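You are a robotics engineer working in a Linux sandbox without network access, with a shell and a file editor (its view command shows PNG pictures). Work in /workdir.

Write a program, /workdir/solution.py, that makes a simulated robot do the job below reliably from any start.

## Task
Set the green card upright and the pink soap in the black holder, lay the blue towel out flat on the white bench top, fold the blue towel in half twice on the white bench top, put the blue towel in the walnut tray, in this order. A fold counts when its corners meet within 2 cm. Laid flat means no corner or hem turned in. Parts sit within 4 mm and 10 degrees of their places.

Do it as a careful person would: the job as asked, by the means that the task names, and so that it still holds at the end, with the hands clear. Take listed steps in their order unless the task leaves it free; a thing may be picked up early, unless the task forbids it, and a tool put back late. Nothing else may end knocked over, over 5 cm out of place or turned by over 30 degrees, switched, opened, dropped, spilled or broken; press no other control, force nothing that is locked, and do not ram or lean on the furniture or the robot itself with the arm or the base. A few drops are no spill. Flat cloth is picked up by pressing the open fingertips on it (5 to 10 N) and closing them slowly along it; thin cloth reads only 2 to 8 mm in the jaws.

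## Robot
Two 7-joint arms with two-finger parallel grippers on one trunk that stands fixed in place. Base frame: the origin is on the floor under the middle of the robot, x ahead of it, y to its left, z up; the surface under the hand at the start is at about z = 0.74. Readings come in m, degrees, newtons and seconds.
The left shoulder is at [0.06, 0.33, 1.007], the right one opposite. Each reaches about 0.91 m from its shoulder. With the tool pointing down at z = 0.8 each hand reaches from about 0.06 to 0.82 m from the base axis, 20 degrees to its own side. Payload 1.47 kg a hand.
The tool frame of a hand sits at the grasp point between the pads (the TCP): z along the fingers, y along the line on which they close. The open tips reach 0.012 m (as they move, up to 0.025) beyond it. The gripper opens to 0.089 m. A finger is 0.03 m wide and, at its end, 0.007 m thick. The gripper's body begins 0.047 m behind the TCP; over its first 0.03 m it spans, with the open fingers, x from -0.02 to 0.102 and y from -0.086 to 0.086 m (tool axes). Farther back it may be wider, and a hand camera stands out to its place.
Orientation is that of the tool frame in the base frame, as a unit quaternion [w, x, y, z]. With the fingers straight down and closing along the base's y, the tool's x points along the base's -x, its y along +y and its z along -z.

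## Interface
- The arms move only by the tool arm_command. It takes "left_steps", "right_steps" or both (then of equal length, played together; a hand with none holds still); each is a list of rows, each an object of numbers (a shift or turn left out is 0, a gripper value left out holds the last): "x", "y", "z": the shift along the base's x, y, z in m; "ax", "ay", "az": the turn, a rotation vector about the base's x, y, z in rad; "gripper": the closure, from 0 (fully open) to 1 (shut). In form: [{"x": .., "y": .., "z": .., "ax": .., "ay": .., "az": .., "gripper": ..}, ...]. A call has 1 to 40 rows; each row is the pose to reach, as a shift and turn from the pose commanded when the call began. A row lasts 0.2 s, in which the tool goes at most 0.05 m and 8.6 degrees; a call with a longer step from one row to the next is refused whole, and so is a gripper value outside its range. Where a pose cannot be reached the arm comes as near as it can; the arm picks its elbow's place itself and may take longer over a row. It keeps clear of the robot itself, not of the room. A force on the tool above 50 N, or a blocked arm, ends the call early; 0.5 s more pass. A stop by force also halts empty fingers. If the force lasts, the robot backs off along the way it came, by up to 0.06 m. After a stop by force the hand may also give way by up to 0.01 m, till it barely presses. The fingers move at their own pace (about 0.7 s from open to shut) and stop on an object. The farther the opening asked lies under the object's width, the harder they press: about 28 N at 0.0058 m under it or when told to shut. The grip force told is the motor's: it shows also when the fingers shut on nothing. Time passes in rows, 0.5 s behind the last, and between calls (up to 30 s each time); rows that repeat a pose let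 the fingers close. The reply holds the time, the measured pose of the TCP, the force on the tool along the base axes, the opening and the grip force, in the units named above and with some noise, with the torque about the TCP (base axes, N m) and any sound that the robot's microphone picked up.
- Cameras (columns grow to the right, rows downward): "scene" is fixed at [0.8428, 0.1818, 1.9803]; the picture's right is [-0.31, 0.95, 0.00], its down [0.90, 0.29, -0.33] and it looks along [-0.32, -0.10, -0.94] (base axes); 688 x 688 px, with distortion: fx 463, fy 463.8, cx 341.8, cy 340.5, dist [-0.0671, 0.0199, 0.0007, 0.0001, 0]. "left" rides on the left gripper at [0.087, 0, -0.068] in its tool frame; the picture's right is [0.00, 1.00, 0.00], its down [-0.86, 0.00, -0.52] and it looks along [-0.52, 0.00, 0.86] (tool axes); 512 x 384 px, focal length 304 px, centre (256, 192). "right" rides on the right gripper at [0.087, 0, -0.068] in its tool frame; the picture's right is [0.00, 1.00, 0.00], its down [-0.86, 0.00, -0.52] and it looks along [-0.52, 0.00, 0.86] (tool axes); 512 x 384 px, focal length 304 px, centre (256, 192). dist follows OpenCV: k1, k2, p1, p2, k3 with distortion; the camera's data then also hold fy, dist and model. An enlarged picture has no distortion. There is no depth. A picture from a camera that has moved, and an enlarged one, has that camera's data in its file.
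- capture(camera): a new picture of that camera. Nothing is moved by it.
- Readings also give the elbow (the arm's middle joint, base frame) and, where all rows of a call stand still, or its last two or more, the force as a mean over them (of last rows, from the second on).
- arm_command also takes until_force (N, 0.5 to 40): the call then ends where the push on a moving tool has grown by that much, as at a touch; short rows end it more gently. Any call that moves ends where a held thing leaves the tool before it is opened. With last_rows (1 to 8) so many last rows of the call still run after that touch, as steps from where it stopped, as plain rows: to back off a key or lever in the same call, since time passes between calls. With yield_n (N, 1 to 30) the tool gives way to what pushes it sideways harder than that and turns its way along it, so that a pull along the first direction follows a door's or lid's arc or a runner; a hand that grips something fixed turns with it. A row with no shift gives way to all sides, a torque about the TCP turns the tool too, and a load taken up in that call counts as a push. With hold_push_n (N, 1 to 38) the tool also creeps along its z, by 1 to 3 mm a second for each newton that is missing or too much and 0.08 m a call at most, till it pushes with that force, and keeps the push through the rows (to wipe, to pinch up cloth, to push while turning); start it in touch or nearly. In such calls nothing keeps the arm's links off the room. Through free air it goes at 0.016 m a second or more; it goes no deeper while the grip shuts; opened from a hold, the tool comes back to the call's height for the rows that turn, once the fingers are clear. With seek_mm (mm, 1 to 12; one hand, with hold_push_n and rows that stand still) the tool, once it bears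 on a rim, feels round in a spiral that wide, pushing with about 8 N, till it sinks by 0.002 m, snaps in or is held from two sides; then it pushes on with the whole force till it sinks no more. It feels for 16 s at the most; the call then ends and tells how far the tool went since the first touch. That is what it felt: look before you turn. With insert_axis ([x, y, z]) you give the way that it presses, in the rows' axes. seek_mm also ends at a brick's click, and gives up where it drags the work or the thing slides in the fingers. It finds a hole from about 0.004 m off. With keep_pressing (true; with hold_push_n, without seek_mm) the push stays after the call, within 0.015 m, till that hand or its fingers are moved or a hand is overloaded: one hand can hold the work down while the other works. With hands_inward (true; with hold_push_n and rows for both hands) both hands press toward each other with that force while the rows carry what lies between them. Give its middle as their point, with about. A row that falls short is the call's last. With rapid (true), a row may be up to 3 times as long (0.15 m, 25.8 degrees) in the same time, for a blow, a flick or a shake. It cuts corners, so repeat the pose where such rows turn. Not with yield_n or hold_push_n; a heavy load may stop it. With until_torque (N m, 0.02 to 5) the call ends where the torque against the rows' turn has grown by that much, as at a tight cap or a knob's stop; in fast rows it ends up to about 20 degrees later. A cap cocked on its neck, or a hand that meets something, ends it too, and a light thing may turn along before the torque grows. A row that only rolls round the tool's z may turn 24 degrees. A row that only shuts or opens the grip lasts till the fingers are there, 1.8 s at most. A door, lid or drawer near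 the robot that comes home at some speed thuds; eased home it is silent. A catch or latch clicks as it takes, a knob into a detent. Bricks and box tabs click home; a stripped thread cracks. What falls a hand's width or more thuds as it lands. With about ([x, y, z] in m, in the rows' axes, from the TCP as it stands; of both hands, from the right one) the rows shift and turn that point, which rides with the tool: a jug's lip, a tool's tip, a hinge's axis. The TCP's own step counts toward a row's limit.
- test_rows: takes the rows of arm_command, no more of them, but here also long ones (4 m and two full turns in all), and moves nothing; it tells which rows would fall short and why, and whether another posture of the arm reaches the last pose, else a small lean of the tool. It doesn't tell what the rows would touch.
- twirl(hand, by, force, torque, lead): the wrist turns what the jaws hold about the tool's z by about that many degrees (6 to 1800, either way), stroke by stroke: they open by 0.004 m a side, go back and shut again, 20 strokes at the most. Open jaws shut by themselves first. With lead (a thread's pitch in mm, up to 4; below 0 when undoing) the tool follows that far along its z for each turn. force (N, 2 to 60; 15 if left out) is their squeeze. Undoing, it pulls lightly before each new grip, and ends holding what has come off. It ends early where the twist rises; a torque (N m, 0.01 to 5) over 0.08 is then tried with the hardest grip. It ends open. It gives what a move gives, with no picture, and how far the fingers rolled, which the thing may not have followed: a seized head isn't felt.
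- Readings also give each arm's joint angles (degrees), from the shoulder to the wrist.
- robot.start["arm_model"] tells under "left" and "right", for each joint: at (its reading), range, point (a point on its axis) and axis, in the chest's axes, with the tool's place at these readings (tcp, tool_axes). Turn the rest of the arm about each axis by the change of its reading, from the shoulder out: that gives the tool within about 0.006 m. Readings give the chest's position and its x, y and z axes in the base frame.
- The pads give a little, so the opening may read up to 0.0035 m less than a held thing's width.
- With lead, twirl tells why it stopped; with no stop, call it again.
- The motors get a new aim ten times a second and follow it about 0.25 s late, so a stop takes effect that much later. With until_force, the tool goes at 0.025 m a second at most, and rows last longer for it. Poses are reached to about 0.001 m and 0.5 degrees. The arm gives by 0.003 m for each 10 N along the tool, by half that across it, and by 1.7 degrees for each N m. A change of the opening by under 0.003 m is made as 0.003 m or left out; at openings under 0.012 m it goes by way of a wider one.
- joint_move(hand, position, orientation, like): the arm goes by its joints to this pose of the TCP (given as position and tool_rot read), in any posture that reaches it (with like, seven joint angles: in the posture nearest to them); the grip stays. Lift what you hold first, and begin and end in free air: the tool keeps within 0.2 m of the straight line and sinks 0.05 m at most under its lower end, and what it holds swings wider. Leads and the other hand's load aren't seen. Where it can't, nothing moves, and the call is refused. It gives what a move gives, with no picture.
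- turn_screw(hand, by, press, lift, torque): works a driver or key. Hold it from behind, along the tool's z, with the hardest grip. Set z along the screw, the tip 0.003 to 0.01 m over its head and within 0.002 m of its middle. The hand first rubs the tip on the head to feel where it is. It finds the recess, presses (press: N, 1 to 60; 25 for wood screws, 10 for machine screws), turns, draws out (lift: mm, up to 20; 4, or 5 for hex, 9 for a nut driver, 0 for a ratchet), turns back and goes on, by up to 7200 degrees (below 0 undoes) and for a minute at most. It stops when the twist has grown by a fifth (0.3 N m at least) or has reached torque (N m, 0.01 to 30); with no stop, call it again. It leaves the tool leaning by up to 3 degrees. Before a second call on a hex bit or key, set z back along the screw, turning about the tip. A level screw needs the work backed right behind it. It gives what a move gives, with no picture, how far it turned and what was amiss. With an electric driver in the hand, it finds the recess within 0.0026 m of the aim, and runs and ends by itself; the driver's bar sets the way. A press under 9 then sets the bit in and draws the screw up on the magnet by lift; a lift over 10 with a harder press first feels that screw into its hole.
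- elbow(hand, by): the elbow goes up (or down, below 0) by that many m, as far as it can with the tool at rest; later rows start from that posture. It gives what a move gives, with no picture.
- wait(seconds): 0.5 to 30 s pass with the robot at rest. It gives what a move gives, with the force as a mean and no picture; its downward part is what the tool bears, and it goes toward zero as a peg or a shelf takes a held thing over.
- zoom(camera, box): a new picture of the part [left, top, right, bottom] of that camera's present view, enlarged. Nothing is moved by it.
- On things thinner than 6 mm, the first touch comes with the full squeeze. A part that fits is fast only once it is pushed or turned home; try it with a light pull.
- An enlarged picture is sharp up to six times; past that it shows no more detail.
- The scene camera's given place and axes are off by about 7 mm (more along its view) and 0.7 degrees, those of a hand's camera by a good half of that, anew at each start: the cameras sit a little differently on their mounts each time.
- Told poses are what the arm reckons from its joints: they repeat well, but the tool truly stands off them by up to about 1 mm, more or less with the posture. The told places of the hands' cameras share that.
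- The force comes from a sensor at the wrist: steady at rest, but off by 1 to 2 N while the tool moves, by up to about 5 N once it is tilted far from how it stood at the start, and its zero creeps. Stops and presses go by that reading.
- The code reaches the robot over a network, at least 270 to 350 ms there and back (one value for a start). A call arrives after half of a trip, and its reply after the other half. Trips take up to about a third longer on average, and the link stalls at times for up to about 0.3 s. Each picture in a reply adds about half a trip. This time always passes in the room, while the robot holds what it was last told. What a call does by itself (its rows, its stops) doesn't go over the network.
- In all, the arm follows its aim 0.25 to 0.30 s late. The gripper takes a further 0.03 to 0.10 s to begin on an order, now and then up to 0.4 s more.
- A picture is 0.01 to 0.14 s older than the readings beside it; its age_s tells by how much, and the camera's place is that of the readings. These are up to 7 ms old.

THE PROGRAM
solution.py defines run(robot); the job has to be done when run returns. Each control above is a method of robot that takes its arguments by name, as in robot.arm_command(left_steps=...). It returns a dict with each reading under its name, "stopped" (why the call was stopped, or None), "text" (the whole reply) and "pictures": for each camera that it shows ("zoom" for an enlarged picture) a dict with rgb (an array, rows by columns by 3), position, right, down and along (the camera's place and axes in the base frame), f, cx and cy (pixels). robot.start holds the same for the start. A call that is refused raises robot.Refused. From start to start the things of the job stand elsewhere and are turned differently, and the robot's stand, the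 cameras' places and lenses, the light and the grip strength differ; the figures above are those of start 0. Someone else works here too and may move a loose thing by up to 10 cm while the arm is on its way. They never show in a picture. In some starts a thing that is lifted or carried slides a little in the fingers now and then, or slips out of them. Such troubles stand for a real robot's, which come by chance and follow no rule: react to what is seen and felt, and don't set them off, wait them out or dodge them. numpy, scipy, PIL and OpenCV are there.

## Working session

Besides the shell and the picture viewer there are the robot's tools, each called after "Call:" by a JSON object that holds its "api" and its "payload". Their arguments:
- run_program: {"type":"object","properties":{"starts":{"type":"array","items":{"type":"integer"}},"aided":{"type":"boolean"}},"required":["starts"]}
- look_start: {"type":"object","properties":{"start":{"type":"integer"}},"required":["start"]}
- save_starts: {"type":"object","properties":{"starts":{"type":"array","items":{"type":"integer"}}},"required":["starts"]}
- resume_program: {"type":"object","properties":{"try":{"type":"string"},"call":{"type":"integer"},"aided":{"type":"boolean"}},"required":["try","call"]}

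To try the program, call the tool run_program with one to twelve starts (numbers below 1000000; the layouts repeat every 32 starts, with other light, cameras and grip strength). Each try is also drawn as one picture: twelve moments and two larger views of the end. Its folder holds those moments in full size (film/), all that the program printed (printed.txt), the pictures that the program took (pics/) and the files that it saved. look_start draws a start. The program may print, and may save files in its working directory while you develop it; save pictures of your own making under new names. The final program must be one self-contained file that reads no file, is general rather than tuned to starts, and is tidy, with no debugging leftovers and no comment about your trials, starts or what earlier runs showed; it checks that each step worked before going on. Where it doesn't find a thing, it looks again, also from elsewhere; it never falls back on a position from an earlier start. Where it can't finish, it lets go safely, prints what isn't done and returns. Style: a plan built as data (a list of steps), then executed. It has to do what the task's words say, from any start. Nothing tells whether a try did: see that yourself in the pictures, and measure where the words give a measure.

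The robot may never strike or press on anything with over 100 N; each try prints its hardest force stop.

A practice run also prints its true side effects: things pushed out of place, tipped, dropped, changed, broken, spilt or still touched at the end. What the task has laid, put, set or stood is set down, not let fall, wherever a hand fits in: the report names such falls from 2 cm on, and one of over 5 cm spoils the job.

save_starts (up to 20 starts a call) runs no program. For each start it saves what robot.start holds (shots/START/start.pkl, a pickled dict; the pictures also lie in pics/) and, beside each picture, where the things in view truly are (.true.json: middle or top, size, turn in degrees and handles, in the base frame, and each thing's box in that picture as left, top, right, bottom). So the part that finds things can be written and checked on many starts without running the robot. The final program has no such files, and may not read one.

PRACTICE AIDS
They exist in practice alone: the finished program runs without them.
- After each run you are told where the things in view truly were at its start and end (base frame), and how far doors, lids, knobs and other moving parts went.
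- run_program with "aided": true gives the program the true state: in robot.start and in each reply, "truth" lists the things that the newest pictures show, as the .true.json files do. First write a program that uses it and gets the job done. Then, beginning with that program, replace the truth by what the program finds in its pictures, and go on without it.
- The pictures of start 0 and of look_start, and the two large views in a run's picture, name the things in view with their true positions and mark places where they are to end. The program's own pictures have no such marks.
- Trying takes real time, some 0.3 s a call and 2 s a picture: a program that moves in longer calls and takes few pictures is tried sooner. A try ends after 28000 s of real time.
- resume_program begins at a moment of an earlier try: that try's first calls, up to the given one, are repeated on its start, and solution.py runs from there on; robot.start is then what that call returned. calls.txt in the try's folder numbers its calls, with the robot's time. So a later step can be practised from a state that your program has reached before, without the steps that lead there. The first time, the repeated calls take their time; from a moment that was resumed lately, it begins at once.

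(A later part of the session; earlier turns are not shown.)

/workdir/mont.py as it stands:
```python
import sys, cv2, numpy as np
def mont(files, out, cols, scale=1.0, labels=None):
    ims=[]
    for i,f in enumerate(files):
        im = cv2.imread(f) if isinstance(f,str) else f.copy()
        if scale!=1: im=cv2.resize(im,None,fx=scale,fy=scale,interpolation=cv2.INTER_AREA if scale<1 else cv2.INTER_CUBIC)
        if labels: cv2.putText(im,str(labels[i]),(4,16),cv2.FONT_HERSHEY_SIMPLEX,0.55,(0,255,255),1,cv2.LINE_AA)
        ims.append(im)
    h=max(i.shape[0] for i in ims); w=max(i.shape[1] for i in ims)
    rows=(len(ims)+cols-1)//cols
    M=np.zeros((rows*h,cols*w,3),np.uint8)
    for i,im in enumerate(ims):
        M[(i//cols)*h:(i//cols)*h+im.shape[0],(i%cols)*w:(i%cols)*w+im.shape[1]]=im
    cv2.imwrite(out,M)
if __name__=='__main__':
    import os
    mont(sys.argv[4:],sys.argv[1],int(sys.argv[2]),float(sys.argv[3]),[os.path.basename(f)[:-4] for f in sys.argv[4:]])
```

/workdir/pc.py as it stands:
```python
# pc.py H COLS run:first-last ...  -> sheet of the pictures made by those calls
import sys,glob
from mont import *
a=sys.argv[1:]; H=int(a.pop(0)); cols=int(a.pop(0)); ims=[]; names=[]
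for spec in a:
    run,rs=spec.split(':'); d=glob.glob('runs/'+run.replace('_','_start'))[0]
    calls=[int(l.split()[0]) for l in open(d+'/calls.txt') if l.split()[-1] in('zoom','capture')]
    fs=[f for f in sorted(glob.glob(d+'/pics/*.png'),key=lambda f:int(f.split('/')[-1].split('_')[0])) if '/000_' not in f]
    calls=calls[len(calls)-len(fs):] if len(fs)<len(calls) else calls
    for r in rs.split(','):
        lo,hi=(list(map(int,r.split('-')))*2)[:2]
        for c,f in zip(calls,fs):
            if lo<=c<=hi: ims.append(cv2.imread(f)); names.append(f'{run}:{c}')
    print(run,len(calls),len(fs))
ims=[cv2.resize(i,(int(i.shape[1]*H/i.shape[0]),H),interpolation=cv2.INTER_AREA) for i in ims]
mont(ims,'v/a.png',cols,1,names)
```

```bash
cd /workdir && cat src/f_station.py; sed -n '/STEP 2/,$p' runs/140_start186/log.txt | head -24 | cut -c1-200; sed -n '/STEP 5/,/STEP 3/p' runs/140_start190/log.txt | cut -c1-220
```

```text
# ---------------------------------------------------------------- the workplace

class Station:
    """The robot at the bench, with what it knows of the things there."""

    LEVELS = {HOLDER: TOP, CARD: TOP + 0.008, SOAP: TOP, TRAY: TOP}

    def __init__(self, robot):
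        self.rig = Rig(robot)
        self.eyes = Eyes(self.rig, robot.start["pictures"])
        self.bench = Bench(self.eyes.whole["scene"])
        self.things, self.held, self.pinching, self.gauged = {}, self.rig.loads, {}, set()
        self.last_view = self.sighted = None
        self.clutter = self.heap = np.zeros((0, 2))

    def rest(self, hand, back=0.0):
        """A pose that leaves the view free and keeps off the walls."""
        side = 1 if hand == "left" else -1
        y = float(np.clip(0.52 * side, self.bench.low[1] - 0.1, self.bench.high[1] - 0.02))
        position = np.array([0.30 - back if abs(y) > 0.48 else 0.34 - back / 2, y, 1.0 + back])
        busy = hand in self.held or hand in self.pinching
        return Pose(position, self.rig.chain[hand].azimuth(position), opening=None if busy else 0.04)

    def park(self, hands=HANDS, back=0.0):
        goals = {h: self.rest(h, back) for h in hands if self.rig.miss(h, self.rest(h, back)) > 0.4}
        if goals:
            self.rig.move({h: self.rig.route(h, goal, TOP + 0.14)[::2] for h, goal in goals.items()})
        for hand, goal in goals.items():
            if self.rig.miss(hand, goal) > 0.4 or abs(self.rig.joints(hand)[2]) > 25 and goal.opening:
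                self.rig.unwind(hand, goal)

    def prepare(self):
        """Parks the arms, looks the bench over and gauges the hand cameras."""
        for hand in HANDS:
            self.rig.unwind(hand, self.rest(hand))
        view = self.eyes.look("scene")
        self.bench = Bench(view)
        self.eyes.balance("scene", view, self.level_points(self.bench.low, self.bench.high))
        self.survey()
        for hand in sorted(set(HANDS) - self.gauged):
            self.gauge(hand)

    def ready(self):
        return len(self.gauged) == len(HANDS)

    @staticmethod
    def level_points(low, high, count=30):
        return np.array([(x, y, TOP) for x, y in product(*np.linspace(low, high, count).T)])

    def survey(self):
        """Finds the things, the towel and whatever else stands on the bench, with the scene camera."""
        self.park()
        found, clutter, heap = {}, [], []
        for start in (0.0, 0.58):
            low = self.bench.low + [0.0, start]
            view = self.eyes.look("scene", self.level_points(low, low + [0.62, 0.81], 2))
            for shape in set(self.LEVELS) - {load for load, _ in self.held.values()}:
                frame = shape.find(view, self.level(shape), self.bench)
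                if frame and (shape not in found or view.inside(view.project(shape.corners(frame))).all()):
                    found[shape] = frame
            grid = Grid(low, low + [0.69, 0.81], 0.006)
            cloth = grid.from_above(view, TOP + 0.01, blueness(view))[0] > 0.5
            cloth = ndimage.binary_opening(cloth, iterations=3)
            odd = np.maximum(darkness(view), np.hypot(view.red, view.blue) / 0.3).astype(np.float32)
            odd = (grid.from_above(view, TOP + 0.02, odd)[0] > 0.5) & ~ndimage.binary_dilation(cloth, iterations=3)
            clutter.append(grid.places(ndimage.binary_opening(ndimage.binary_closing(odd))))
            heap.append(grid.places(cloth))
        log('  survey', {s.name[-4:]: (f.origin[:2] * 1000).round().astype(int).tolist() for s, f in found.items()})  # DEV
        self.things.update(found)
        self.clutter, self.heap = np.vstack(clutter), np.vstack(heap)
        if self.sighted and HOLDER in found:
            self.align(self.sighted.origin - found[HOLDER].origin)
        self.sighted = None
        self.clutter = self.clutter[self.bench.margin(self.clutter) > 0.03]
        for shape in set(self.things) - {CARD}:
            local = self.things[shape].inward(np.insert(self.clutter, 2, TOP, axis=1))[:, :2]
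            self.clutter = self.clutter[np.any(np.abs(local) > shape.size[:2] / 2 + 0.022, axis=1)]

    def align(self, error):
        """Shifts the scene camera, and all that it told, so that it agrees with a hand camera."""
        shift = at_height(error, 0.0)
        if np.linalg.norm(self.eyes.offset["scene"] + shift) < 0.05:
            self.eyes.offset["scene"] = self.eyes.offset["scene"] + shift
            self.things = {shape: Frame(frame.origin + shift, frame.axes) for shape, frame in self.things.items()}
            self.bench.low, self.clutter, self.heap = (xy + shift[:2] for xy in (self.bench.low, self.clutter, self.heap))

    def obstacles(self, but=()):
        """Points on everything hard that stands on the bench."""
        points = [shape.points(frame) for shape, frame in self.things.items() if shape not in but]
        return np.vstack(points + [np.insert(self.clutter, 2, TOP + z, axis=1) for z in (0.02, 0.07)])

    def free_spots(self, hand, room, but=()):
        """Places in easy reach with that much bare bench around them, the nearest to the hand first."""
        spots = self.level_points(self.bench.low, self.bench.high, 60)[:, :2]
        taken = np.vstack([self.obstacles(but)[:, :2], self.heap])
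        space = np.minimum(KDTree(taken).query(spots)[0], self.bench.margin(spots))
        if TRAY in self.things:
            space[np.linalg.norm(spots - self.things[TRAY].origin[:2], axis=1) < 0.15] = 0.0
        reach = np.linalg.norm(spots - self.rig.chain[hand].shoulder[:2], axis=1)
        cost = 20 * np.maximum(room - space, 0) + 20 * np.maximum(np.abs(reach - 0.48) - 0.21, 0)
        return spots[np.argsort(cost + np.linalg.norm(spots - self.rig.position(hand)[:2], axis=1))]

    def gauge(self, hand):
        for attempt, spot in enumerate(self.free_spots(hand, 0.11)[:120:30]):
            heading = self.rig.chain[hand].azimuth(spot) + 40 * attempt
            pose = Pose(at_height(spot + 0.02 * direction(heading), TOP + 0.035), heading, opening=MAX_OPENING)
            self.rig.travel({hand: self.rig.leaning(hand, pose)})
            view = self.eyes.look(hand)
            if self.eyes.gauge(hand, view):
                self.eyes.balance(hand, view, self.level_points(spot - 0.05, spot + 0.05))
                self.gauged.add(hand)
                return self.park([hand])
        raise Trouble(f"the {hand} camera does not see its fingertips")

    def level(self, shape):
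        """The height on which a thing stands."""
        seats = {CARD: Holder.SLOT, SOAP: Holder.RECESS}
        if shape in seats and shape in self.things and HOLDER in self.things:
            if np.all(np.abs(self.things[HOLDER].inward(self.things[shape].origin)[:2]) < HOLDER.size[:2] / 2):
                return TOP + seats[shape][2]
        return self.LEVELS[shape]

    def sight(self, hand, shape):
        """Looks for a thing with a hand's camera, first closely and then widely."""
        last = self.things.get(shape)
        for part in [shape.corners(last, 0.03), None] if last else [None]:
            view = self.last_view = self.eyes.look(hand, part)
            if hand in self.held:
                load, grip = self.held[hand]
                view.hide(load.corners(self.rig.tool(hand) @ grip, 0.002))
            frame = shape.find(view, self.level(shape), self.bench, last)
            if frame:
                return frame
        return None

    def search(self, shape):
        """Looks for a thing again: with the arms further back, then from above with each hand."""
        others = dict(self.things)
        others.pop(shape, None)
        for back in (0.0, 0.1):
            self.park(back=back)
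            for low in self.level_points(self.bench.low, self.bench.low + [0.2, 0.9], 2)[:, :2].tolist() + [None]:
                part = None if low is None else self.level_points(low, np.add(low, 0.5), 2)
                frame = shape.find(self.eyes.look("scene", part), self.LEVELS[shape], self.bench)
                if frame:
                    self.things = {**others, shape: frame}
                    return
        self.things = others
        for y in np.linspace(self.bench.high[1] - 0.25, self.bench.low[1] + 0.25, 5):
            hand = "left" if y > 0 else "right"
            self.park([other(hand)])
            pose = Pose((self.bench.low[0] + 0.1, y, 1.05), 180.0 if y > 0 else -180.0)
            pose = pose.but(heading=self.rig.chain[hand].azimuth(pose.position) + 160 * np.sign(y))
            self.rig.move({hand: self.rig.route(hand, self.rig.leaning(hand, pose), 1.0)})
            frame = self.sight(hand, shape)
            if frame:
                self.things[shape] = frame
                return
        raise Trouble(f"the {shape.name} is not to be seen")

    def look_again(self, shape):
        """Follows a thing that may have been moved."""
        last = self.where(shape)
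        view = self.eyes.look("scene", shape.corners(last, 0.11))
        self.things[shape] = shape.find(view, self.level(shape), self.bench, last) or last
        log('  again', shape.name, ((self.things[shape].origin - last.origin) * 1000).round(), self.things[shape] is last)  # DEV

    def where(self, shape):
        if shape not in self.things:
            self.search(shape)
        return self.things[shape]

    def home_in(self, hand, shape, hover):
        """Hovers over a thing till the hand's camera finds it where it was expected."""
        for _ in range(6):
            expected = self.where(shape)
            self.park([other(hand)])
            self.rig.travel({hand: hover(expected)}, TOP + 0.15)
            frame = self.sight(hand, shape)
            if not frame:
                del self.things[shape]
                continue
            if not self.eyes.offset["scene"].any():
                self.align(frame.origin - expected.origin)
            self.things[shape] = frame
            self.sighted = frame if shape is HOLDER else None
            swing = abs(wrap(frame.yaw - expected.yaw, shape.period))
            if np.linalg.norm(frame.origin - expected.origin) < 0.008 and swing < 4:
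                return frame
        raise Trouble(f"the {shape.name} does not stay in view")
[87 rt66] CK 46 STEP 2 set the pink soap in the black hol
true up -8.62380062045249 [-0.4382 -1.417   0.0002]
TROUBLE the pink soap does not stay in view
  survey {'card': [296, 325], 'lder': [272, 344], 'soap': [353, 216], 'tray': [422, -248]}
FAILED set the pink soap in the black holder
[167 rt130] CK 87 STEP 2 set the pink soap in the black hol
TROUBLE the pink soap does not stay in view
  survey {'card': [294, 325], 'lder': [270, 345], 'soap': [352, 216], 'tray': [420, -247]}
FAILED set the pink soap in the black holder
[242 rt186] CK 124 STEP 2 set the pink soap in the black hol
TROUBLE the pink soap does not stay in view
  survey {'card': [294, 325], 'lder': [270, 345], 'soap': [352, 216], 'tray': [420, -247]}
FAILED set the pink soap in the black holder
[314 rt238] CK 160 STEP 2 set the pink soap in the black hol
TROUBLE the pink soap does not stay in view
  survey {'card': [294, 325], 'lder': [270, 345], 'soap': [352, 216], 'tray': [420, -247]}
FAILED set the pink soap in the black holder
[386 rt291] CK 196 STEP 2 set the pink soap in the black hol
TROUBLE the pink soap does not stay in view
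  survey {'card': [294, 325], 'lder': [270, 345], 'soap': [352, 216], 'tray': [420, -247]}
FAILED set the pink soap in the black holder
[458 rt345] CK 232 STEP 2 set the pink soap in the black hol
TROUBLE the pink soap does not stay in view
  survey {'card': [294, 325], 'lder': [270, 345], 'soap': [352, 216], 'tray': [420, -247]}
[335 rt404] CK 149 STEP 5 fold the blue towel in half again
[335 rt405] look 150 area 0.51 open 0.51 | 0.0 #1 d1 | 0.0 #1 d221 | 0.0 #3 d1 | 0.0 #0 d217
  tray gap 0.15317743588132604
[335 rt406] look 151 area 0.51 open 0.51 | 0.0 #1 d221 | 0.0 #1 d1 | 0.0 #3 d1 | 0.0 #0 d217
  second fold [(np.float64(7.7), {'right': (0.022,), 'left': (0, -40)}, {'right': 180, 'left': 0})]
  close 153 left doubt 0.0 moved [-1. -1.] #0 d217.6
  close 154 right doubt 0.0 moved [ 1. -2.] #3 d2.1
[357.0 rt435] pinched lean [14, 14]  l: p=[ 0.527 -0.224  0.747] F=[-1.5 -0.9  7.8] o=0.0065 r: p=[ 0.682 -0.2    0.745] F=[-0.9 -2.4  8. ] o=0.0091
  close 160 left doubt 0.0 moved [6. 7.] #0 d212.0
  close 161 right doubt 1.8 moved [3. 4.] #0 d3.3
[374.2 rt470] pinched lean [14, 13]  l: p=[ 0.535 -0.216  0.747] F=[-1.7 -0.7  8.5] o=0.006 r: p=[ 0.684 -0.194  0.744] F=[-1.3 -2.5  7.9] o=0.0099
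  close 165 left none
  close 166 right doubt 0.0 moved [ 5. -1.] #2 d1.4
  OVER rel [[2, -1], [-4, -64], [-1, -63]] z [3, 10, 56, 66] hands [[-23, -60], [-173, -60]] seen [3.0, -1.0] base [680.0, 59.0] [0.0091, 0.0039]
   TEXT 170 clock: 385.1 left_position: [0.513, -0.0149, 0.8417] left_tool_rot: [0.0, 0.951, -0.308, -0.002] left_ft_force: [0.1, -0.1, -0.3] left_ft_torque: [0.02, 0.02, -0.01] left_opening: 0.0504 left_finger_force: 0.
  layers 171 right est [[38, 105], [38, 105], [36, 106]] 112.2 | true [[2, -1], [5, -61], [5, -63]] SPREAD 62.8 top err [-38, -47]
  overhang [1.1 0. ] [ -37.  -108.2] [1.1 0. ]
   TEXT 172 clock: 387.3 left_position: [0.5134, -0.0151, 0.8873] left_tool_rot: [0.0, 0.951, -0.308, -0.001] left_ft_force: [0.0, 0.0, -0.3] left_ft_torque: [0.0, 0.01, 0.0] left_opening: 0.0504 left_finger_force: 0.1 l
TROUBLE the left hand cannot rise
   TEXT 173 clock: 388.4 left_position: [0.5132, -0.0152, 0.8872] left_tool_rot: [0.0, 0.951, -0.308, -0.002] left_ft_force: [-0.1, 0.1, -0.3] left_ft_torque: [-0.01, -0.01, 0.0] left_opening: 0.0504 left_finger_force: 0
TROUBLE the left hand cannot rise
   TEXT 174 clock: 389.4 left_position: [0.5132, -0.0152, 0.8872] left_tool_rot: [0.0, 0.951, -0.308, -0.002] left_ft_force: [-0.1, 0.0, -0.1] left_ft_torque: [-0.01, 0.0, 0.01] left_opening: 0.0504 left_finger_force: 0.
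TROUBLE the left hand cannot rise
FAILED fold the blue towel in half again
   TEXT 175 clock: 390.5 left_position: [0.5132, -0.0152, 0.8872] left_tool_rot: [0.0, 0.951, -0.308, -0.002] left_ft_force: [0.2, 0.1, -0.1] left_ft_torque: [-0.01, 0.04, 0.0] left_opening: 0.0504 left_finger_force: 0.0
TROUBLE the left hand cannot rise
   TEXT 176 clock: 391.6 left_position: [0.5132, -0.0152, 0.8872] left_tool_rot: [0.0, 0.951, -0.308, -0.002] left_ft_force: [0.0, 0.1, -0.1] left_ft_torque: [0.0, 0.0, 0.0] left_opening: 0.0504 left_finger_force: 0.0 le
TROUBLE the left hand cannot rise
[392 rt504] CK 176 STEP 3 lay the blue towel out flat
```

```bash
cd /workdir && grep -E "TEXT 17[0-3]" runs/140_start190/log.txt | cut -c1-1500; python3 pc.py 260 6 140_186:54-86 140_190:165-171
```

```text
   TEXT 170 clock: 385.1 left_position: [0.513, -0.0149, 0.8417] left_tool_rot: [0.0, 0.951, -0.308, -0.002] left_ft_force: [0.1, -0.1, -0.3] left_ft_torque: [0.02, 0.02, -0.01] left_opening: 0.0504 left_finger_force: 0.0 left_joint angles: [-87.3, -61.5, 101.9, 97.6, 62.5, 76.2, -34.3] left_elbow: [0.099, 0.06
   TEXT 172 clock: 387.3 left_position: [0.5134, -0.0151, 0.8873] left_tool_rot: [0.0, 0.951, -0.308, -0.001] left_ft_force: [0.0, 0.0, -0.3] left_ft_torque: [0.0, 0.01, 0.0] left_opening: 0.0504 left_finger_force: 0.1 left_joint angles: [-86.3, -69.5, 89.0, 94.3, 69.5, 89.6, -36.5] left_elbow: [0.094, 0.0529, 
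   TEXT 173 clock: 388.4 left_position: [0.5132, -0.0152, 0.8872] left_tool_rot: [0.0, 0.951, -0.308, -0.002] left_ft_force: [-0.1, 0.1, -0.3] left_ft_torque: [-0.01, -0.01, 0.0] left_opening: 0.0504 left_finger_force: 0.1 left_joint angles: [-86.3, -69.5, 89.0, 94.3, 69.5, 89.6, -36.5] left_elbow: [0.0951, 0.0
140_186 308 308
140_190 69 69
```

View /workdir/v/a.png

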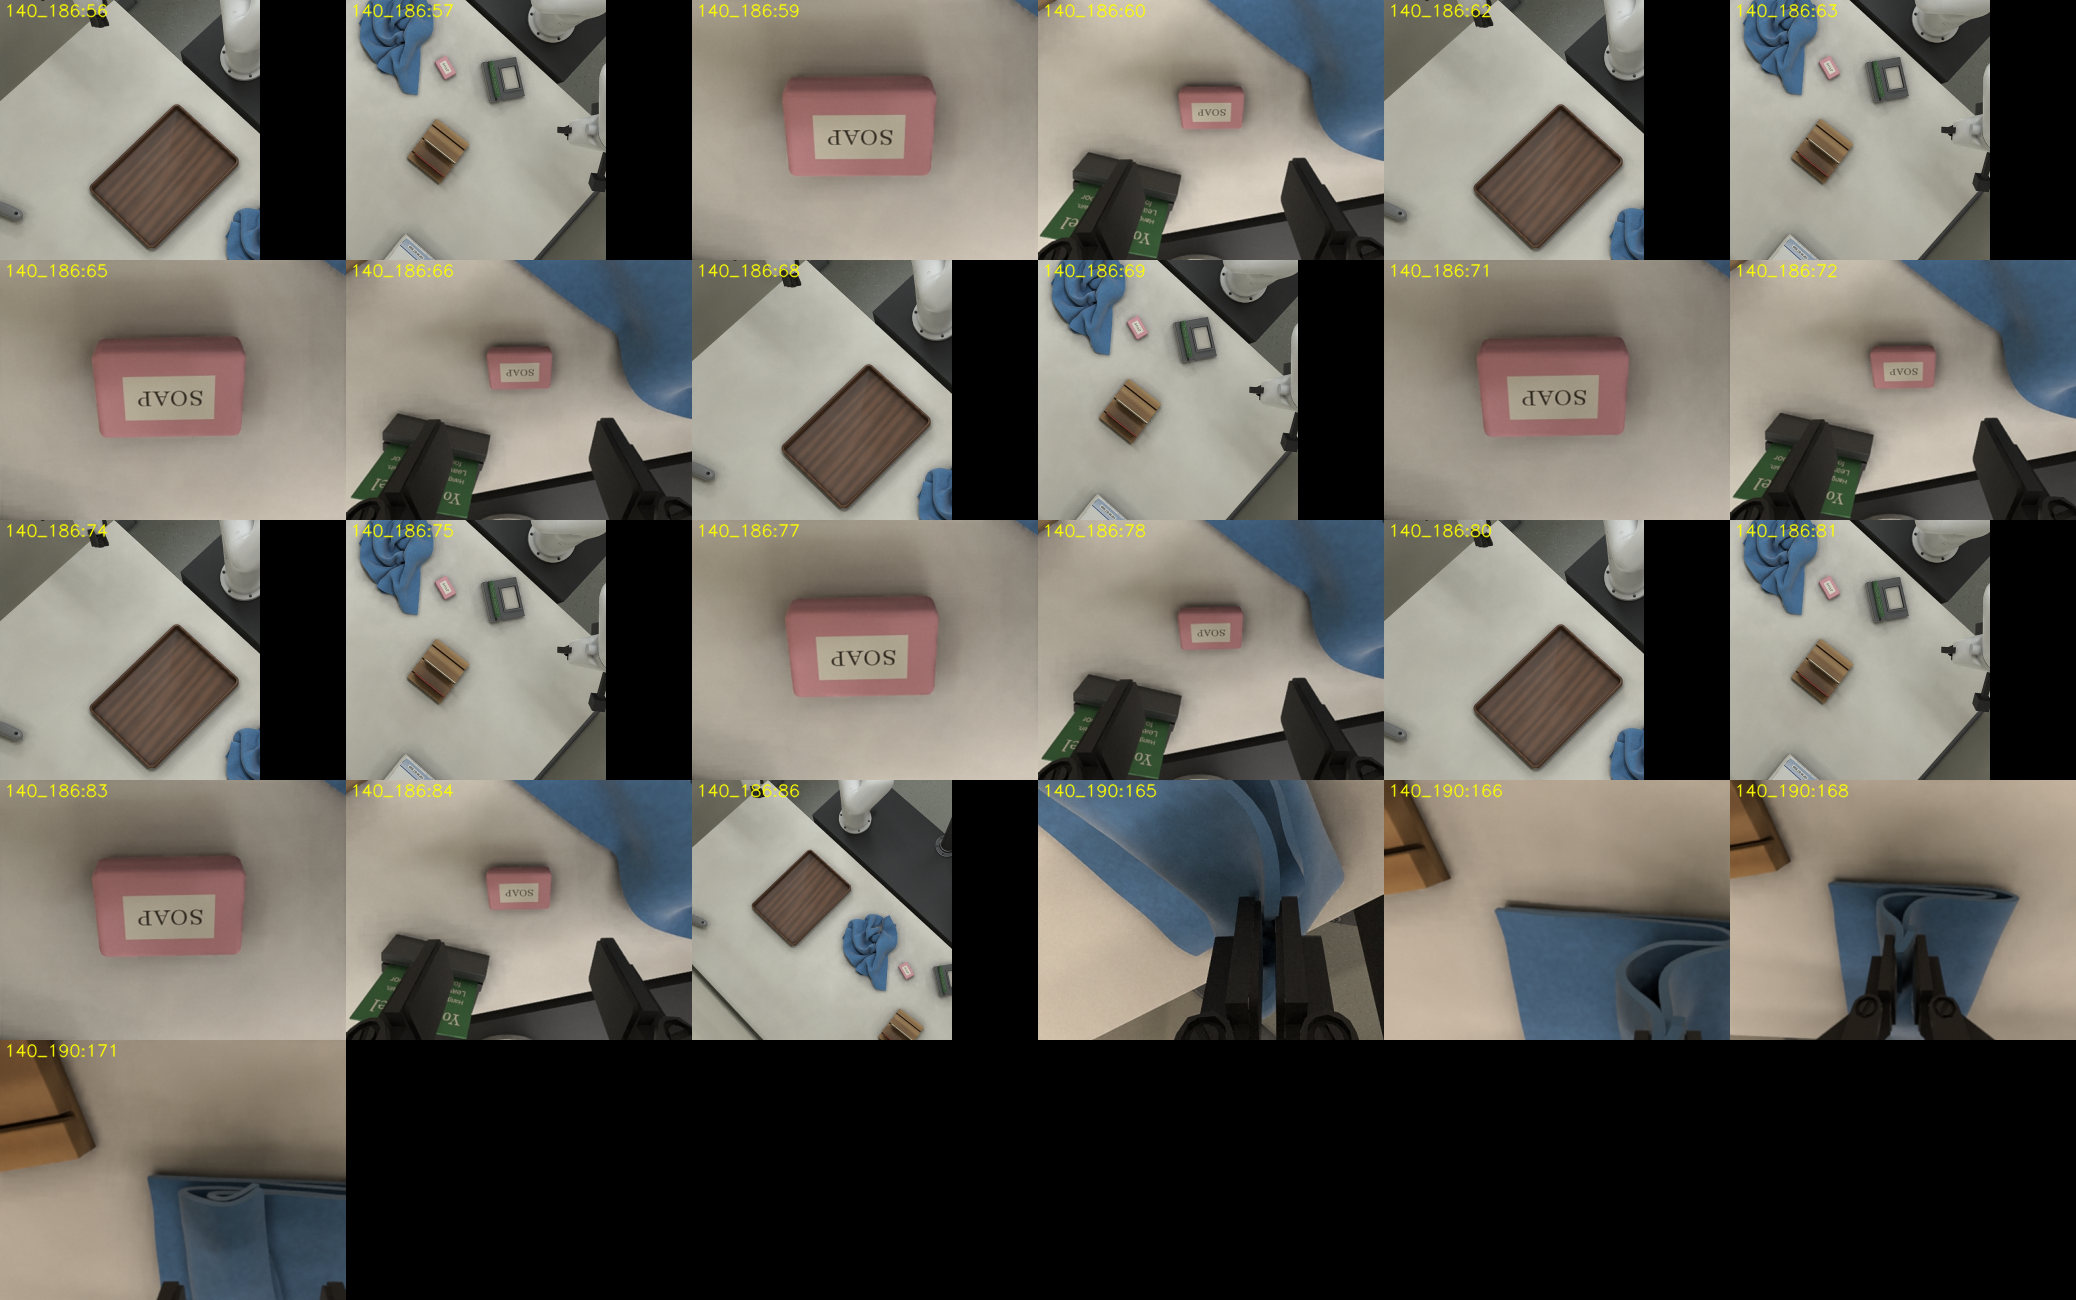

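```bash
cd /workdir && cat src/c_view.py; sed -n 1,157p src/d_shape.py; grep -n "def checkpoint" -A22 dev.py
```

```text
# ---------------------------------------------------------------- pictures

class View:
    """A picture with its camera."""

    def __init__(self, picture):
        self.rgb = np.ascontiguousarray(picture["rgb"])
        self.position = np.array(picture["position"], float)
        told = np.column_stack([picture["right"], picture["down"], picture["along"]])
        self.axes = Rotation.from_matrix(told).as_matrix()
        self.focal = np.array([picture["f"], picture.get("fy", picture["f"])], float)
        self.centre = np.array([picture["cx"], picture["cy"]], float) - 0.5
        self.dist = np.array(picture["dist"], float) if "dist" in picture else None
        self.size = np.array(self.rgb.shape[1::-1])
        self.clear = np.ones(self.rgb.shape[:2], np.uint8)
        self.cast = np.ones(3)

    def hide(self, points):
        """Marks the part of the picture that a convex solid covers."""
        hull = cv2.convexHull(np.round(np.clip(self.project(points), -1e4, 1e4)).astype(np.int32))
        cv2.fillConvexPoly(self.clear, hull, 0)

    @cached_property
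    def colour(self):
        """The picture smoothed and freed of its colour cast."""
        return (cv2.GaussianBlur(self.rgb.astype(np.float32), (0, 0), 0.8) + 4.0) / self.cast.astype(np.float32)

    @cached_property
    def red(self):
        return np.log(self.colour[..., 0] / self.colour[..., 1])

    @cached_property
    def blue(self):
        return np.log(self.colour[..., 2] / self.colour[..., 1])

    @cached_property
    def shade(self):
        """Brightness as a share of the brightness round about."""
        bright = self.colour.max(-1)
        step = max(1, round(0.006 * self.focal[0] * abs(self.axes[2, 2]) / (self.position[2] - TOP)))
        coarse = cv2.resize(bright, tuple((self.size // step).tolist()), interpolation=cv2.INTER_AREA)
        around = ndimage.gaussian_filter(ndimage.grey_closing(coarse, 25, mode="nearest"), 3, mode="nearest")
        return bright / cv2.resize(around, tuple(self.size.tolist()))

    def read(self, image, points):
        pixels = self.project(points)
        return ndimage.map_coordinates(image, [pixels[..., 1], pixels[..., 0]], output=np.float32, order=1)

    def project(self, points):
        local = (np.asarray(points, float) - self.position) @ self.axes
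        flat = local[..., :2] / np.maximum(local[..., 2:], 1e-4)
        if self.dist is not None:
            k1, k2, p1, p2, k3 = self.dist
            x, y = flat[..., 0], flat[..., 1]
            r2 = np.minimum(x * x + y * y, 1.5)
            radial = 1 + r2 * (k1 + r2 * (k2 + r2 * k3))
            flat = np.stack([x * radial + 2 * p1 * x * y + p2 * (r2 + 2 * x * x),
                             y * radial + p1 * (r2 + 2 * y * y) + 2 * p2 * x * y], -1)
        return flat * self.focal + self.centre

    def rays(self, pixels):
        flat = (np.asarray(pixels, float) - self.centre) / self.focal
        if self.dist is not None:
            flat = cv2.undistortPoints(flat.reshape(-1, 1, 2), np.eye(3), self.dist).reshape(flat.shape)
        return np.concatenate([flat, np.ones_like(flat[..., :1])], -1) @ self.axes.T

    def onto(self, pixels, z):
        """Where the rays of these pixels meet the level z."""
        rays = self.rays(pixels)
        return self.position + rays * ((z - self.position[2]) / rays[..., 2:])

    def inside(self, pixels, margin=0):
        return np.all((pixels >= margin) & (pixels <= self.size - 1 - margin), -1)


class Grid:
    """A level raster: columns run along x and rows along y."""

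    def __init__(self, low, high, cell):
        self.low, self.cell = np.array(low, float), cell
        self.shape = tuple(np.ceil((np.array(high) - self.low) / cell).astype(int)[::-1])

    def place(self, cells):
        return self.low + np.asarray(cells, float) * self.cell

    def index(self, xy):
        return (np.asarray(xy, float)[..., :2] - self.low) / self.cell

    def places(self, mask):
        return self.place(np.argwhere(mask)[:, ::-1])

    def read(self, image, xy, order=1, outside=0.0):
        cells = self.index(xy)
        return ndimage.map_coordinates(image, [np.atleast_1d(cells[..., 1]), np.atleast_1d(cells[..., 0])],
                                       output=np.float32, order=order, cval=outside)

    def from_above(self, view, z, image=None):
        """The picture laid onto the level z, and where it has pixels."""
        rows, columns = np.mgrid[:self.shape[0], :self.shape[1]]
        points = np.dstack([self.place(np.dstack([columns, rows])), np.full(self.shape, z)])
        pixels = view.project(points).astype(np.float32)
        laid = cv2.remap(view.rgb if image is None else image, pixels[..., 0], pixels[..., 1], cv2.INTER_LINEAR)
        return laid, view.inside(pixels)


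class Bench:
    """The bench top's rectangle. Where its ends are out of view, it lies around the middle of the picture."""

    SIZE = np.array([0.69, 1.39])

    def __init__(self, view):
        grid = Grid((-0.1, -1.5), (1.4, 1.5), 0.005)
        laid, seen = grid.from_above(view, TOP)
        light = laid.mean(-1) / np.percentile(laid[seen], 85)
        seen = ndimage.binary_erosion(seen, iterations=5)
        depth, length = np.round(self.SIZE / grid.cell).astype(int)
        rises = [np.clip(4 * ndimage.gaussian_filter(light, 1.6, order=order), -0.2, 0.2) * seen
                 for order in ((0, 1), (1, 0))]
        sides, ends, shown = np.cumsum(rises[0], 0), np.cumsum(rises[1], 1), np.cumsum(seen, 1)
        sides = sides[length:] - sides[:-length]
        ends, shown = (sums[:, depth:] - sums[:, :-depth] for sums in (ends, shown))
        aside = grid.low[1] + np.arange(len(sides)) * grid.cell + self.SIZE[1] / 2 - view.onto(view.centre, TOP)[1]
        score = (sides[:, :-depth] - 0.3 * sides[:, depth:] + ends[:-length] - ends[length:]
                 - 0.025 * (shown[:-length] + shown[length:]) - (aside[:, None] / 0.12) ** 2)
        self.low = grid.place(np.unravel_index(np.argmax(score), score.shape)[::-1])

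    @property
    def high(self):
        return self.low + self.SIZE

    def margin(self, points):
        """How far inside the edge these points lie."""
        xy = np.asarray(points)[..., :2]
        return np.minimum(xy - self.low, self.high - xy).min(-1)


class Eyes:
    """The three cameras, with what has been learnt of their colour casts and mounts."""

    FINGERTIPS = np.array([[0.0124, -0.0506, 0.012], [0.0124, 0.0506, 0.012]])

    def __init__(self, rig, pictures):
        self.rig = rig
        self.whole = {camera: View(picture) for camera, picture in pictures.items()}
        self.mount = {h: rig.tool(h).inverse() @ Frame(self.whole[h].position, self.whole[h].axes) for h in HANDS}
        self.cast = {camera: np.ones(3) for camera in pictures}
        self.offset = {camera: np.zeros(3) for camera in pictures}

    def correct(self, camera, view):
        view.cast = self.cast[camera]
        if camera == "scene":
            view.position = view.position + self.offset[camera]
            for solid in self.rig.solids("left") + self.rig.solids("right"):
                view.hide(solid)
            return view
        tool, opening = self.rig.tool(camera), self.rig.opening(camera)
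        view.position = view.position + tool.axes @ self.offset[camera]
        for side in (-1, 1):
            inner, tip = side * (opening / 2 - 0.001), tip_reach(opening) + 0.001
            end = box_corners([(-0.017, inner, -0.035), (0.017, inner + side * 0.011, tip)])
            knuckle = box_corners([(-0.02, inner, -0.045), (0.02, inner + side * 0.035, -0.028)])
            view.hide(tool.outward(np.vstack([end, knuckle])))
        return view

    def look(self, camera, points=None):
        """A new picture, enlarged to the part that holds these points."""
        if points is None:
            return self.correct(camera, View(self.rig.call("capture", camera=camera)["pictures"][camera]))
        whole = copy(self.whole[camera])
        if camera in HANDS:
            frame = self.rig.tool(camera) @ self.mount[camera]
            whole.position, whole.axes = frame.origin, frame.axes
        pixels = np.clip(whole.project(points), 0, whole.size)
        size = whole.size * np.clip(np.max(np.ptp(pixels, axis=0) / whole.size), 1 / 6, 1.0)
        low = np.clip((pixels.min(0) + pixels.max(0) - size) / 2, 0, whole.size - size)
        reply = self.rig.call("zoom", camera=camera, box=np.round(np.r_[low, low + size]).astype(int).tolist())
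        return self.correct(camera, View(reply["pictures"]["zoom"]))

    def balance(self, camera, view, points):
        """Takes the colour seen at these points for white."""
        pixels = np.round(view.project(points)).astype(int)
        columns, rows = pixels[view.inside(pixels)].T
        white = np.median(view.rgb[rows, columns], axis=0) + 4.0
        self.cast[camera] = white / white[1]

    def gauge(self, hand, view):
        """Finds the camera's true place on the hand from the open fingertips, seen against the bare bench."""
        tool, rays = self.rig.tool(hand), []
        for tip in self.FINGERTIPS:
            low = np.round(view.project(tool.outward(tip))).astype(int) - [45, 35]
            part = view.rgb[low[1]:low[1] + 70, low[0]:low[0] + 90].max(-1).astype(np.float32)
            part = cv2.resize(part, None, fx=4, fy=4, interpolation=cv2.INTER_LINEAR)
            labels = ndimage.label(part < (np.percentile(part, 2) + np.median(part)) / 2)[0]
            dark = labels == np.argmax(np.bincount(labels[-1, 60:-60], minlength=2)[1:]) + 1
            top = np.argmax(dark.sum(1) > 24)
            if not 8 < top < 260 or not 40 < dark[top + 7].sum() < 120:
                return False
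            pixel = np.array([np.argwhere(dark[top + 2:top + 8])[:, 1].mean() + 0.5, top]) / 4 - 0.5 + low
            rays.append(unit(view.rays(pixel) @ tool.axes))
        normals = np.array([np.eye(3) - np.outer(ray, ray) for ray in rays])
        gaps = np.einsum("nij,nj->ni", normals, self.FINGERTIPS - tool.inward(view.position))
        offset = np.linalg.solve(normals.sum(0), gaps.sum(0))
        if np.linalg.norm(offset) > 0.025 or np.abs(normals @ offset - gaps).max() > 0.0015:
            return False
        self.offset[hand] = self.offset[hand] + offset
        return True


# ---------------------------------------------------------------- rigid things

def pinkness(view):
    hue = np.clip(np.minimum(view.red / 0.3, (view.blue + 0.07) / 0.12), 0.0, 1.0) * (view.red < 0.7)
    return hue * np.clip(view.shade / 0.45, 0.0, 1.0) ** 2


def greenness(view):
    return np.clip(np.minimum(0.05 - view.red, -view.blue) / 0.28, 0.0, 1.0)


def blueness(view):
    return np.clip(np.minimum((view.blue - view.red) / 0.66, view.blue / 0.25), 0.0, 1.0)


def darkness(view):
    return np.clip(1.3 * (1.0 - view.shade), 0.0, None)


def brownness(view):
    return np.clip((view.red - view.blue) / 0.28, 0.0, 1.0)


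def ray_hits(eye, points, box):
    spans = (box[:, None] - eye) / (points - eye + 1e-12)
    return spans.min(0).max(1) < spans.max(0).min(1)


class Shape:
    """A rigid thing as a set of boxes, with the colour that sets it off."""

    LEVEL = (0.05, 0.05, 1e-5, 1e-5, 1e-5, 1.0)
    REACHES = (0.016, 0.012, 0.008, 0.004, 0.003, 0.002, 0.002)

    def __init__(self, name, boxes, colour, rounding=0.0, period=180, enough=0.5):
        self.name, self.colour = name, colour
        self.rounding, self.period, self.enough = rounding, period, enough
        self.boxes = np.array(boxes, float)
        self.bounds = np.array([self.boxes[:, 0].min(0), self.boxes[:, 1].max(0)])
        self.size = self.bounds[1] - self.bounds[0]
        self.edges = [self.box_edges(box + [[rounding], [-rounding]]) for box in self.boxes]

    def corners(self, frame, margin=0.0):
        return frame.outward(box_corners(self.bounds + [[-margin, -margin, 0.0], [margin, margin, 0.0]]))

    def points(self, frame):
        return frame.outward(np.vstack([edges[0] for edges in self.edges]))

    def box_edges(self, box):
        """Points along a box's edges, each with the normals of the two faces that meet there."""
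        rows = []
        for axis, i, j in product(range(3), (0, 1), (0, 1)):
            first, second = (axis + 1) % 3, (axis + 2) % 3
            count = max(3, int(40 * (box[1, axis] - box[0, axis]) / self.size.max()))
            for along in np.linspace(box[0, axis], box[1, axis], count + 2)[1:-1]:
                row = np.zeros((3, 3))
                row[0, [axis, first, second]] = along, box[i, first], box[j, second]
                row[1, first], row[2, second] = 2 * i - 1, 2 * j - 1
                rows.append(row)
        return np.array(rows).transpose(1, 0, 2)

    def outline(self, view, frame):
        """Points of the outline as the camera sees it, and their outward normals, in the thing's own axes."""
        eye = frame.inward(view.position)
        found = []
        for index, (points, first, second) in enumerate(self.edges):
            a, b = np.sum((points - eye) * first, 1), np.sum((points - eye) * second, 1)
            normals = first * np.abs(b)[:, None] + second * np.abs(a)[:, None]
            normals /= np.linalg.norm(normals, axis=1, keepdims=True) + 1e-12
            points = points + self.rounding * normals
            keep = a * b < 0
            for other in np.delete(self.boxes, index, 0):
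                keep &= ~ray_hits(eye, points + 0.0005 * normals, other)
            found.append(np.hstack([points, normals])[keep])
        return np.hsplit(np.vstack(found), 2)

    def fit(self, view, frame, image, freedom=LEVEL):
        """Draws the outline onto the picture's edges. Returns the frame and the share of the outline that lies on them."""
        pixel = np.linalg.norm(frame.origin - view.position) / view.focal[0]
        moved, share = np.zeros(6), 0.0
        for reach in self.REACHES:
            points, normals = self.outline(view, frame)
            count = max(4, int(2 * reach / pixel))
            offsets = np.arange(-count - 2, count + 3) * pixel / 2
            lines = frame.outward(points[:, None] + offsets[:, None] * normals[:, None])
            profile, seen = view.read(image, lines), view.read(view.clear, lines) > 0.99
            fall = (profile[:, :-4] - profile[:, 4:]) * (seen[:, :-4] & seen[:, 4:])
            offsets, rows = offsets[2:-2], np.arange(len(points))
            best = offsets[np.argmax(fall * (1 - 0.4 * np.abs(offsets) / offsets[-1]), 1)]
            peak = np.maximum(fall, 0) ** 2 * (np.abs(offsets - best[:, None]) < 1.6 * pixel) + 1e-12
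            gaps = peak @ offsets / peak.sum(1)
            strength = np.clip((fall[rows, np.searchsorted(offsets, best)] - 0.06) / 0.12, 0.0, 1.0)
            if strength.sum() < 8:
                return frame, 0.0
            slopes = np.hstack([normals, np.cross(points, normals)])
            step, stiffness = np.zeros(6), (0.001 / np.array(freedom)) ** 2
            for scale in (reach, reach / 3, max(reach / 6, pixel)):
                weights = strength / (1 + ((gaps - slopes @ step) / scale) ** 2)
                step = np.linalg.solve(slopes.T * weights @ slopes + np.diag(stiffness),
                                       slopes.T @ (weights * gaps) - stiffness * moved)
            frame, moved = frame @ Frame(step[:3], turn(step[3:])), moved + step
            on_edge = strength * (np.abs(gaps - slopes @ step) < max(0.001, 1.2 * pixel))
            share = on_edge.sum() / max(seen[:, count + 2].sum(), 0.35 * len(points))
        return frame, share

    def likeness(self, view, frame, colour):
        """How well the picture's colours suit the thing in that place, up to 1."""
        points = frame.outward(np.random.default_rng(0).uniform(*self.bounds, (200, 3)))
        seen = view.read(view.clear, points) > 0.99
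        return min(1.0, view.read(colour, points)[seen].sum() / max(seen.sum(), 60) / 0.4)

    def guesses(self, view, colour, z, bench):
        """Frames on the picture's patches that have about this thing's colour and size."""
        labels = cv2.connectedComponents(cv2.dilate(((colour > 0.5) * view.clear).astype(np.uint8), None))[1]
        for label, part in enumerate(ndimage.find_objects(labels), 1):
            pixels = np.argwhere(labels[part] == label)[:, ::-1] + [part[1].start, part[0].start]
            if len(pixels) < 30:
                continue
            places = view.onto(pixels, z + self.bounds[:, 2].mean())[:, :2]
            places = places[(bench.margin(places) > 0.008) & (view.rays(pixels)[:, 2] < 0)]
            if len(places) < 30:
                continue
            middle, sides, angle = cv2.minAreaRect(places.astype(np.float32))
            if 0.5 < max(sides) / self.size.max() < 1.9:
                yield from (Frame.level(at_height(middle, z), angle + yaw) for yaw in (0, 90))

    def find(self, view, z, bench, last=None):
        """The thing's frame where it shows in the picture, standing on the level z, or None."""
        colour = self.colour(view)
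        guesses = [Frame.level(at_height(last.origin, z), last.yaw)] if last else []
        best, best_share = None, self.enough
        for guess in guesses + list(self.guesses(view, colour, z, bench)):
            frame, share = self.fit(view, guess, colour)
            share *= self.likeness(view, frame, colour)
            if share > best_share and bench.margin(frame.origin) > 0.02:
                best, best_share = frame, share
        return best


class Hollow(Shape):
    """The floor of a hollow, as far as its rim lets it show."""

    REACHES = (0.009, 0.006, 0.003, 0.002)

    def outline(self, view, frame):
        eye, found = frame.inward(view.position), []
        for axis, side in product((0, 1), (0, 1)):
            normal = (2 * side - 1) * np.eye(3)[axis]
            line = np.linspace(*self.bounds, 24)[3:-3]
            line[:, axis] = self.bounds[side, axis]
            line[:, 2] = self.bounds[int((eye - line[0]) @ normal > 0), 2]
            found += [np.r_[point, normal] for point in line]
        return np.hsplit(np.array(found), 2)


125:def checkpoint(st,tag='',extra=None):
126-    n=st.rig.n; log(f'[{st.rig.state["clock"]:.0f} rt{time.time()-T0:.0f}] CK {n} {tag}')
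127-    pickle.dump(dict(n=n,pics=st.pics,mount={h:(f.origin,f.axes) for h,f in st.eyes.mount.items()},cast=st.eyes.cast,offset=st.eyes.offset,low=st.bench.low,
128-        things={s.name:(f.origin,f.axes) for s,f in st.things.items()},held={h:(s.name,g.origin,g.axes) for h,(s,g) in st.held.items()},clutter=st.clutter,heap=st.heap,extra=extra,clock=st.rig.state['clock'],tcp=st.rig.tool('left').origin),open(f'ck_{n}.pkl','wb'))
129-def station(robot):
130-    if robot.start['clock']<0.01:
131-        st=_Station(robot); st.pics=robot.start['pictures']; st.extra=None; return st,True
132-    for f in sorted(glob.glob('/workdir/runs/*/ck_*.pkl'),reverse=True):
133-        if f.split('/')[3].split('_start')[1].split('_')[0]!=os.getcwd().split('_start')[1].split('_')[0]: continue
134-        d=pickle.load(open(f,'rb'))
135-        if (CK in f if CK else -0.6<robot.start['clock']-d['clock']<7 and np.linalg.norm(d['tcp']-robot.start['left_position'])<0.003): break
136-    else: raise Exception('no checkpoint %s'%robot.start['clock'])
137-    log('resumed',f)
138-    robot.start['pictures']=d['pics']; st=_Station(robot); st.gauged=set(HANDS); st.pics=d['pics']; st.rig.n=d['n']
139-    st.eyes.mount={h:Frame(*v) for h,v in d['mount'].items()}; st.eyes.cast=d['cast']; st.eyes.offset=d['offset']; st.bench.low=d['low']
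140-    st.things={SHAPES[n]:Frame(*v) for n,v in d['things'].items()}; st.held.update({h:(SHAPES[n],Frame(o,a)) for h,(n,o,a) in d['held'].items()})
141-    st.clutter=d['clutter']; st.heap=d['heap']; st.extra=d['extra']; return st,False
142-def load(run,n,cam=None):
143-    f=glob.glob(f'/workdir/runs/{run}/pics/{n:03d}_*.json'); f=[x for x in f if 'true' not in x][0]; p=json.load(open(f)); p['rgb']=cv2.imread(f[:-5]+'.png')[...,::-1]
144-    v=View(p); ck=sorted(glob.glob(f'/workdir/runs/{run}/ck_*.pkl')) or sorted(glob.glob(f'/workdir/runs/*_start{run.split("start")[1]}/ck_*.pkl'))
145-    if ck:
146-        d=pickle.load(open(ck[-1],'rb')); cam=cam or ('scene' if v.position[2]>1.6 else 'left'); v.cast=d['cast'][cam]
147-        v.position=v.position+(d['offset'][cam] if cam=='scene' else (v.axes@d['mount'][cam][1].T)@d['offset'][cam])
```

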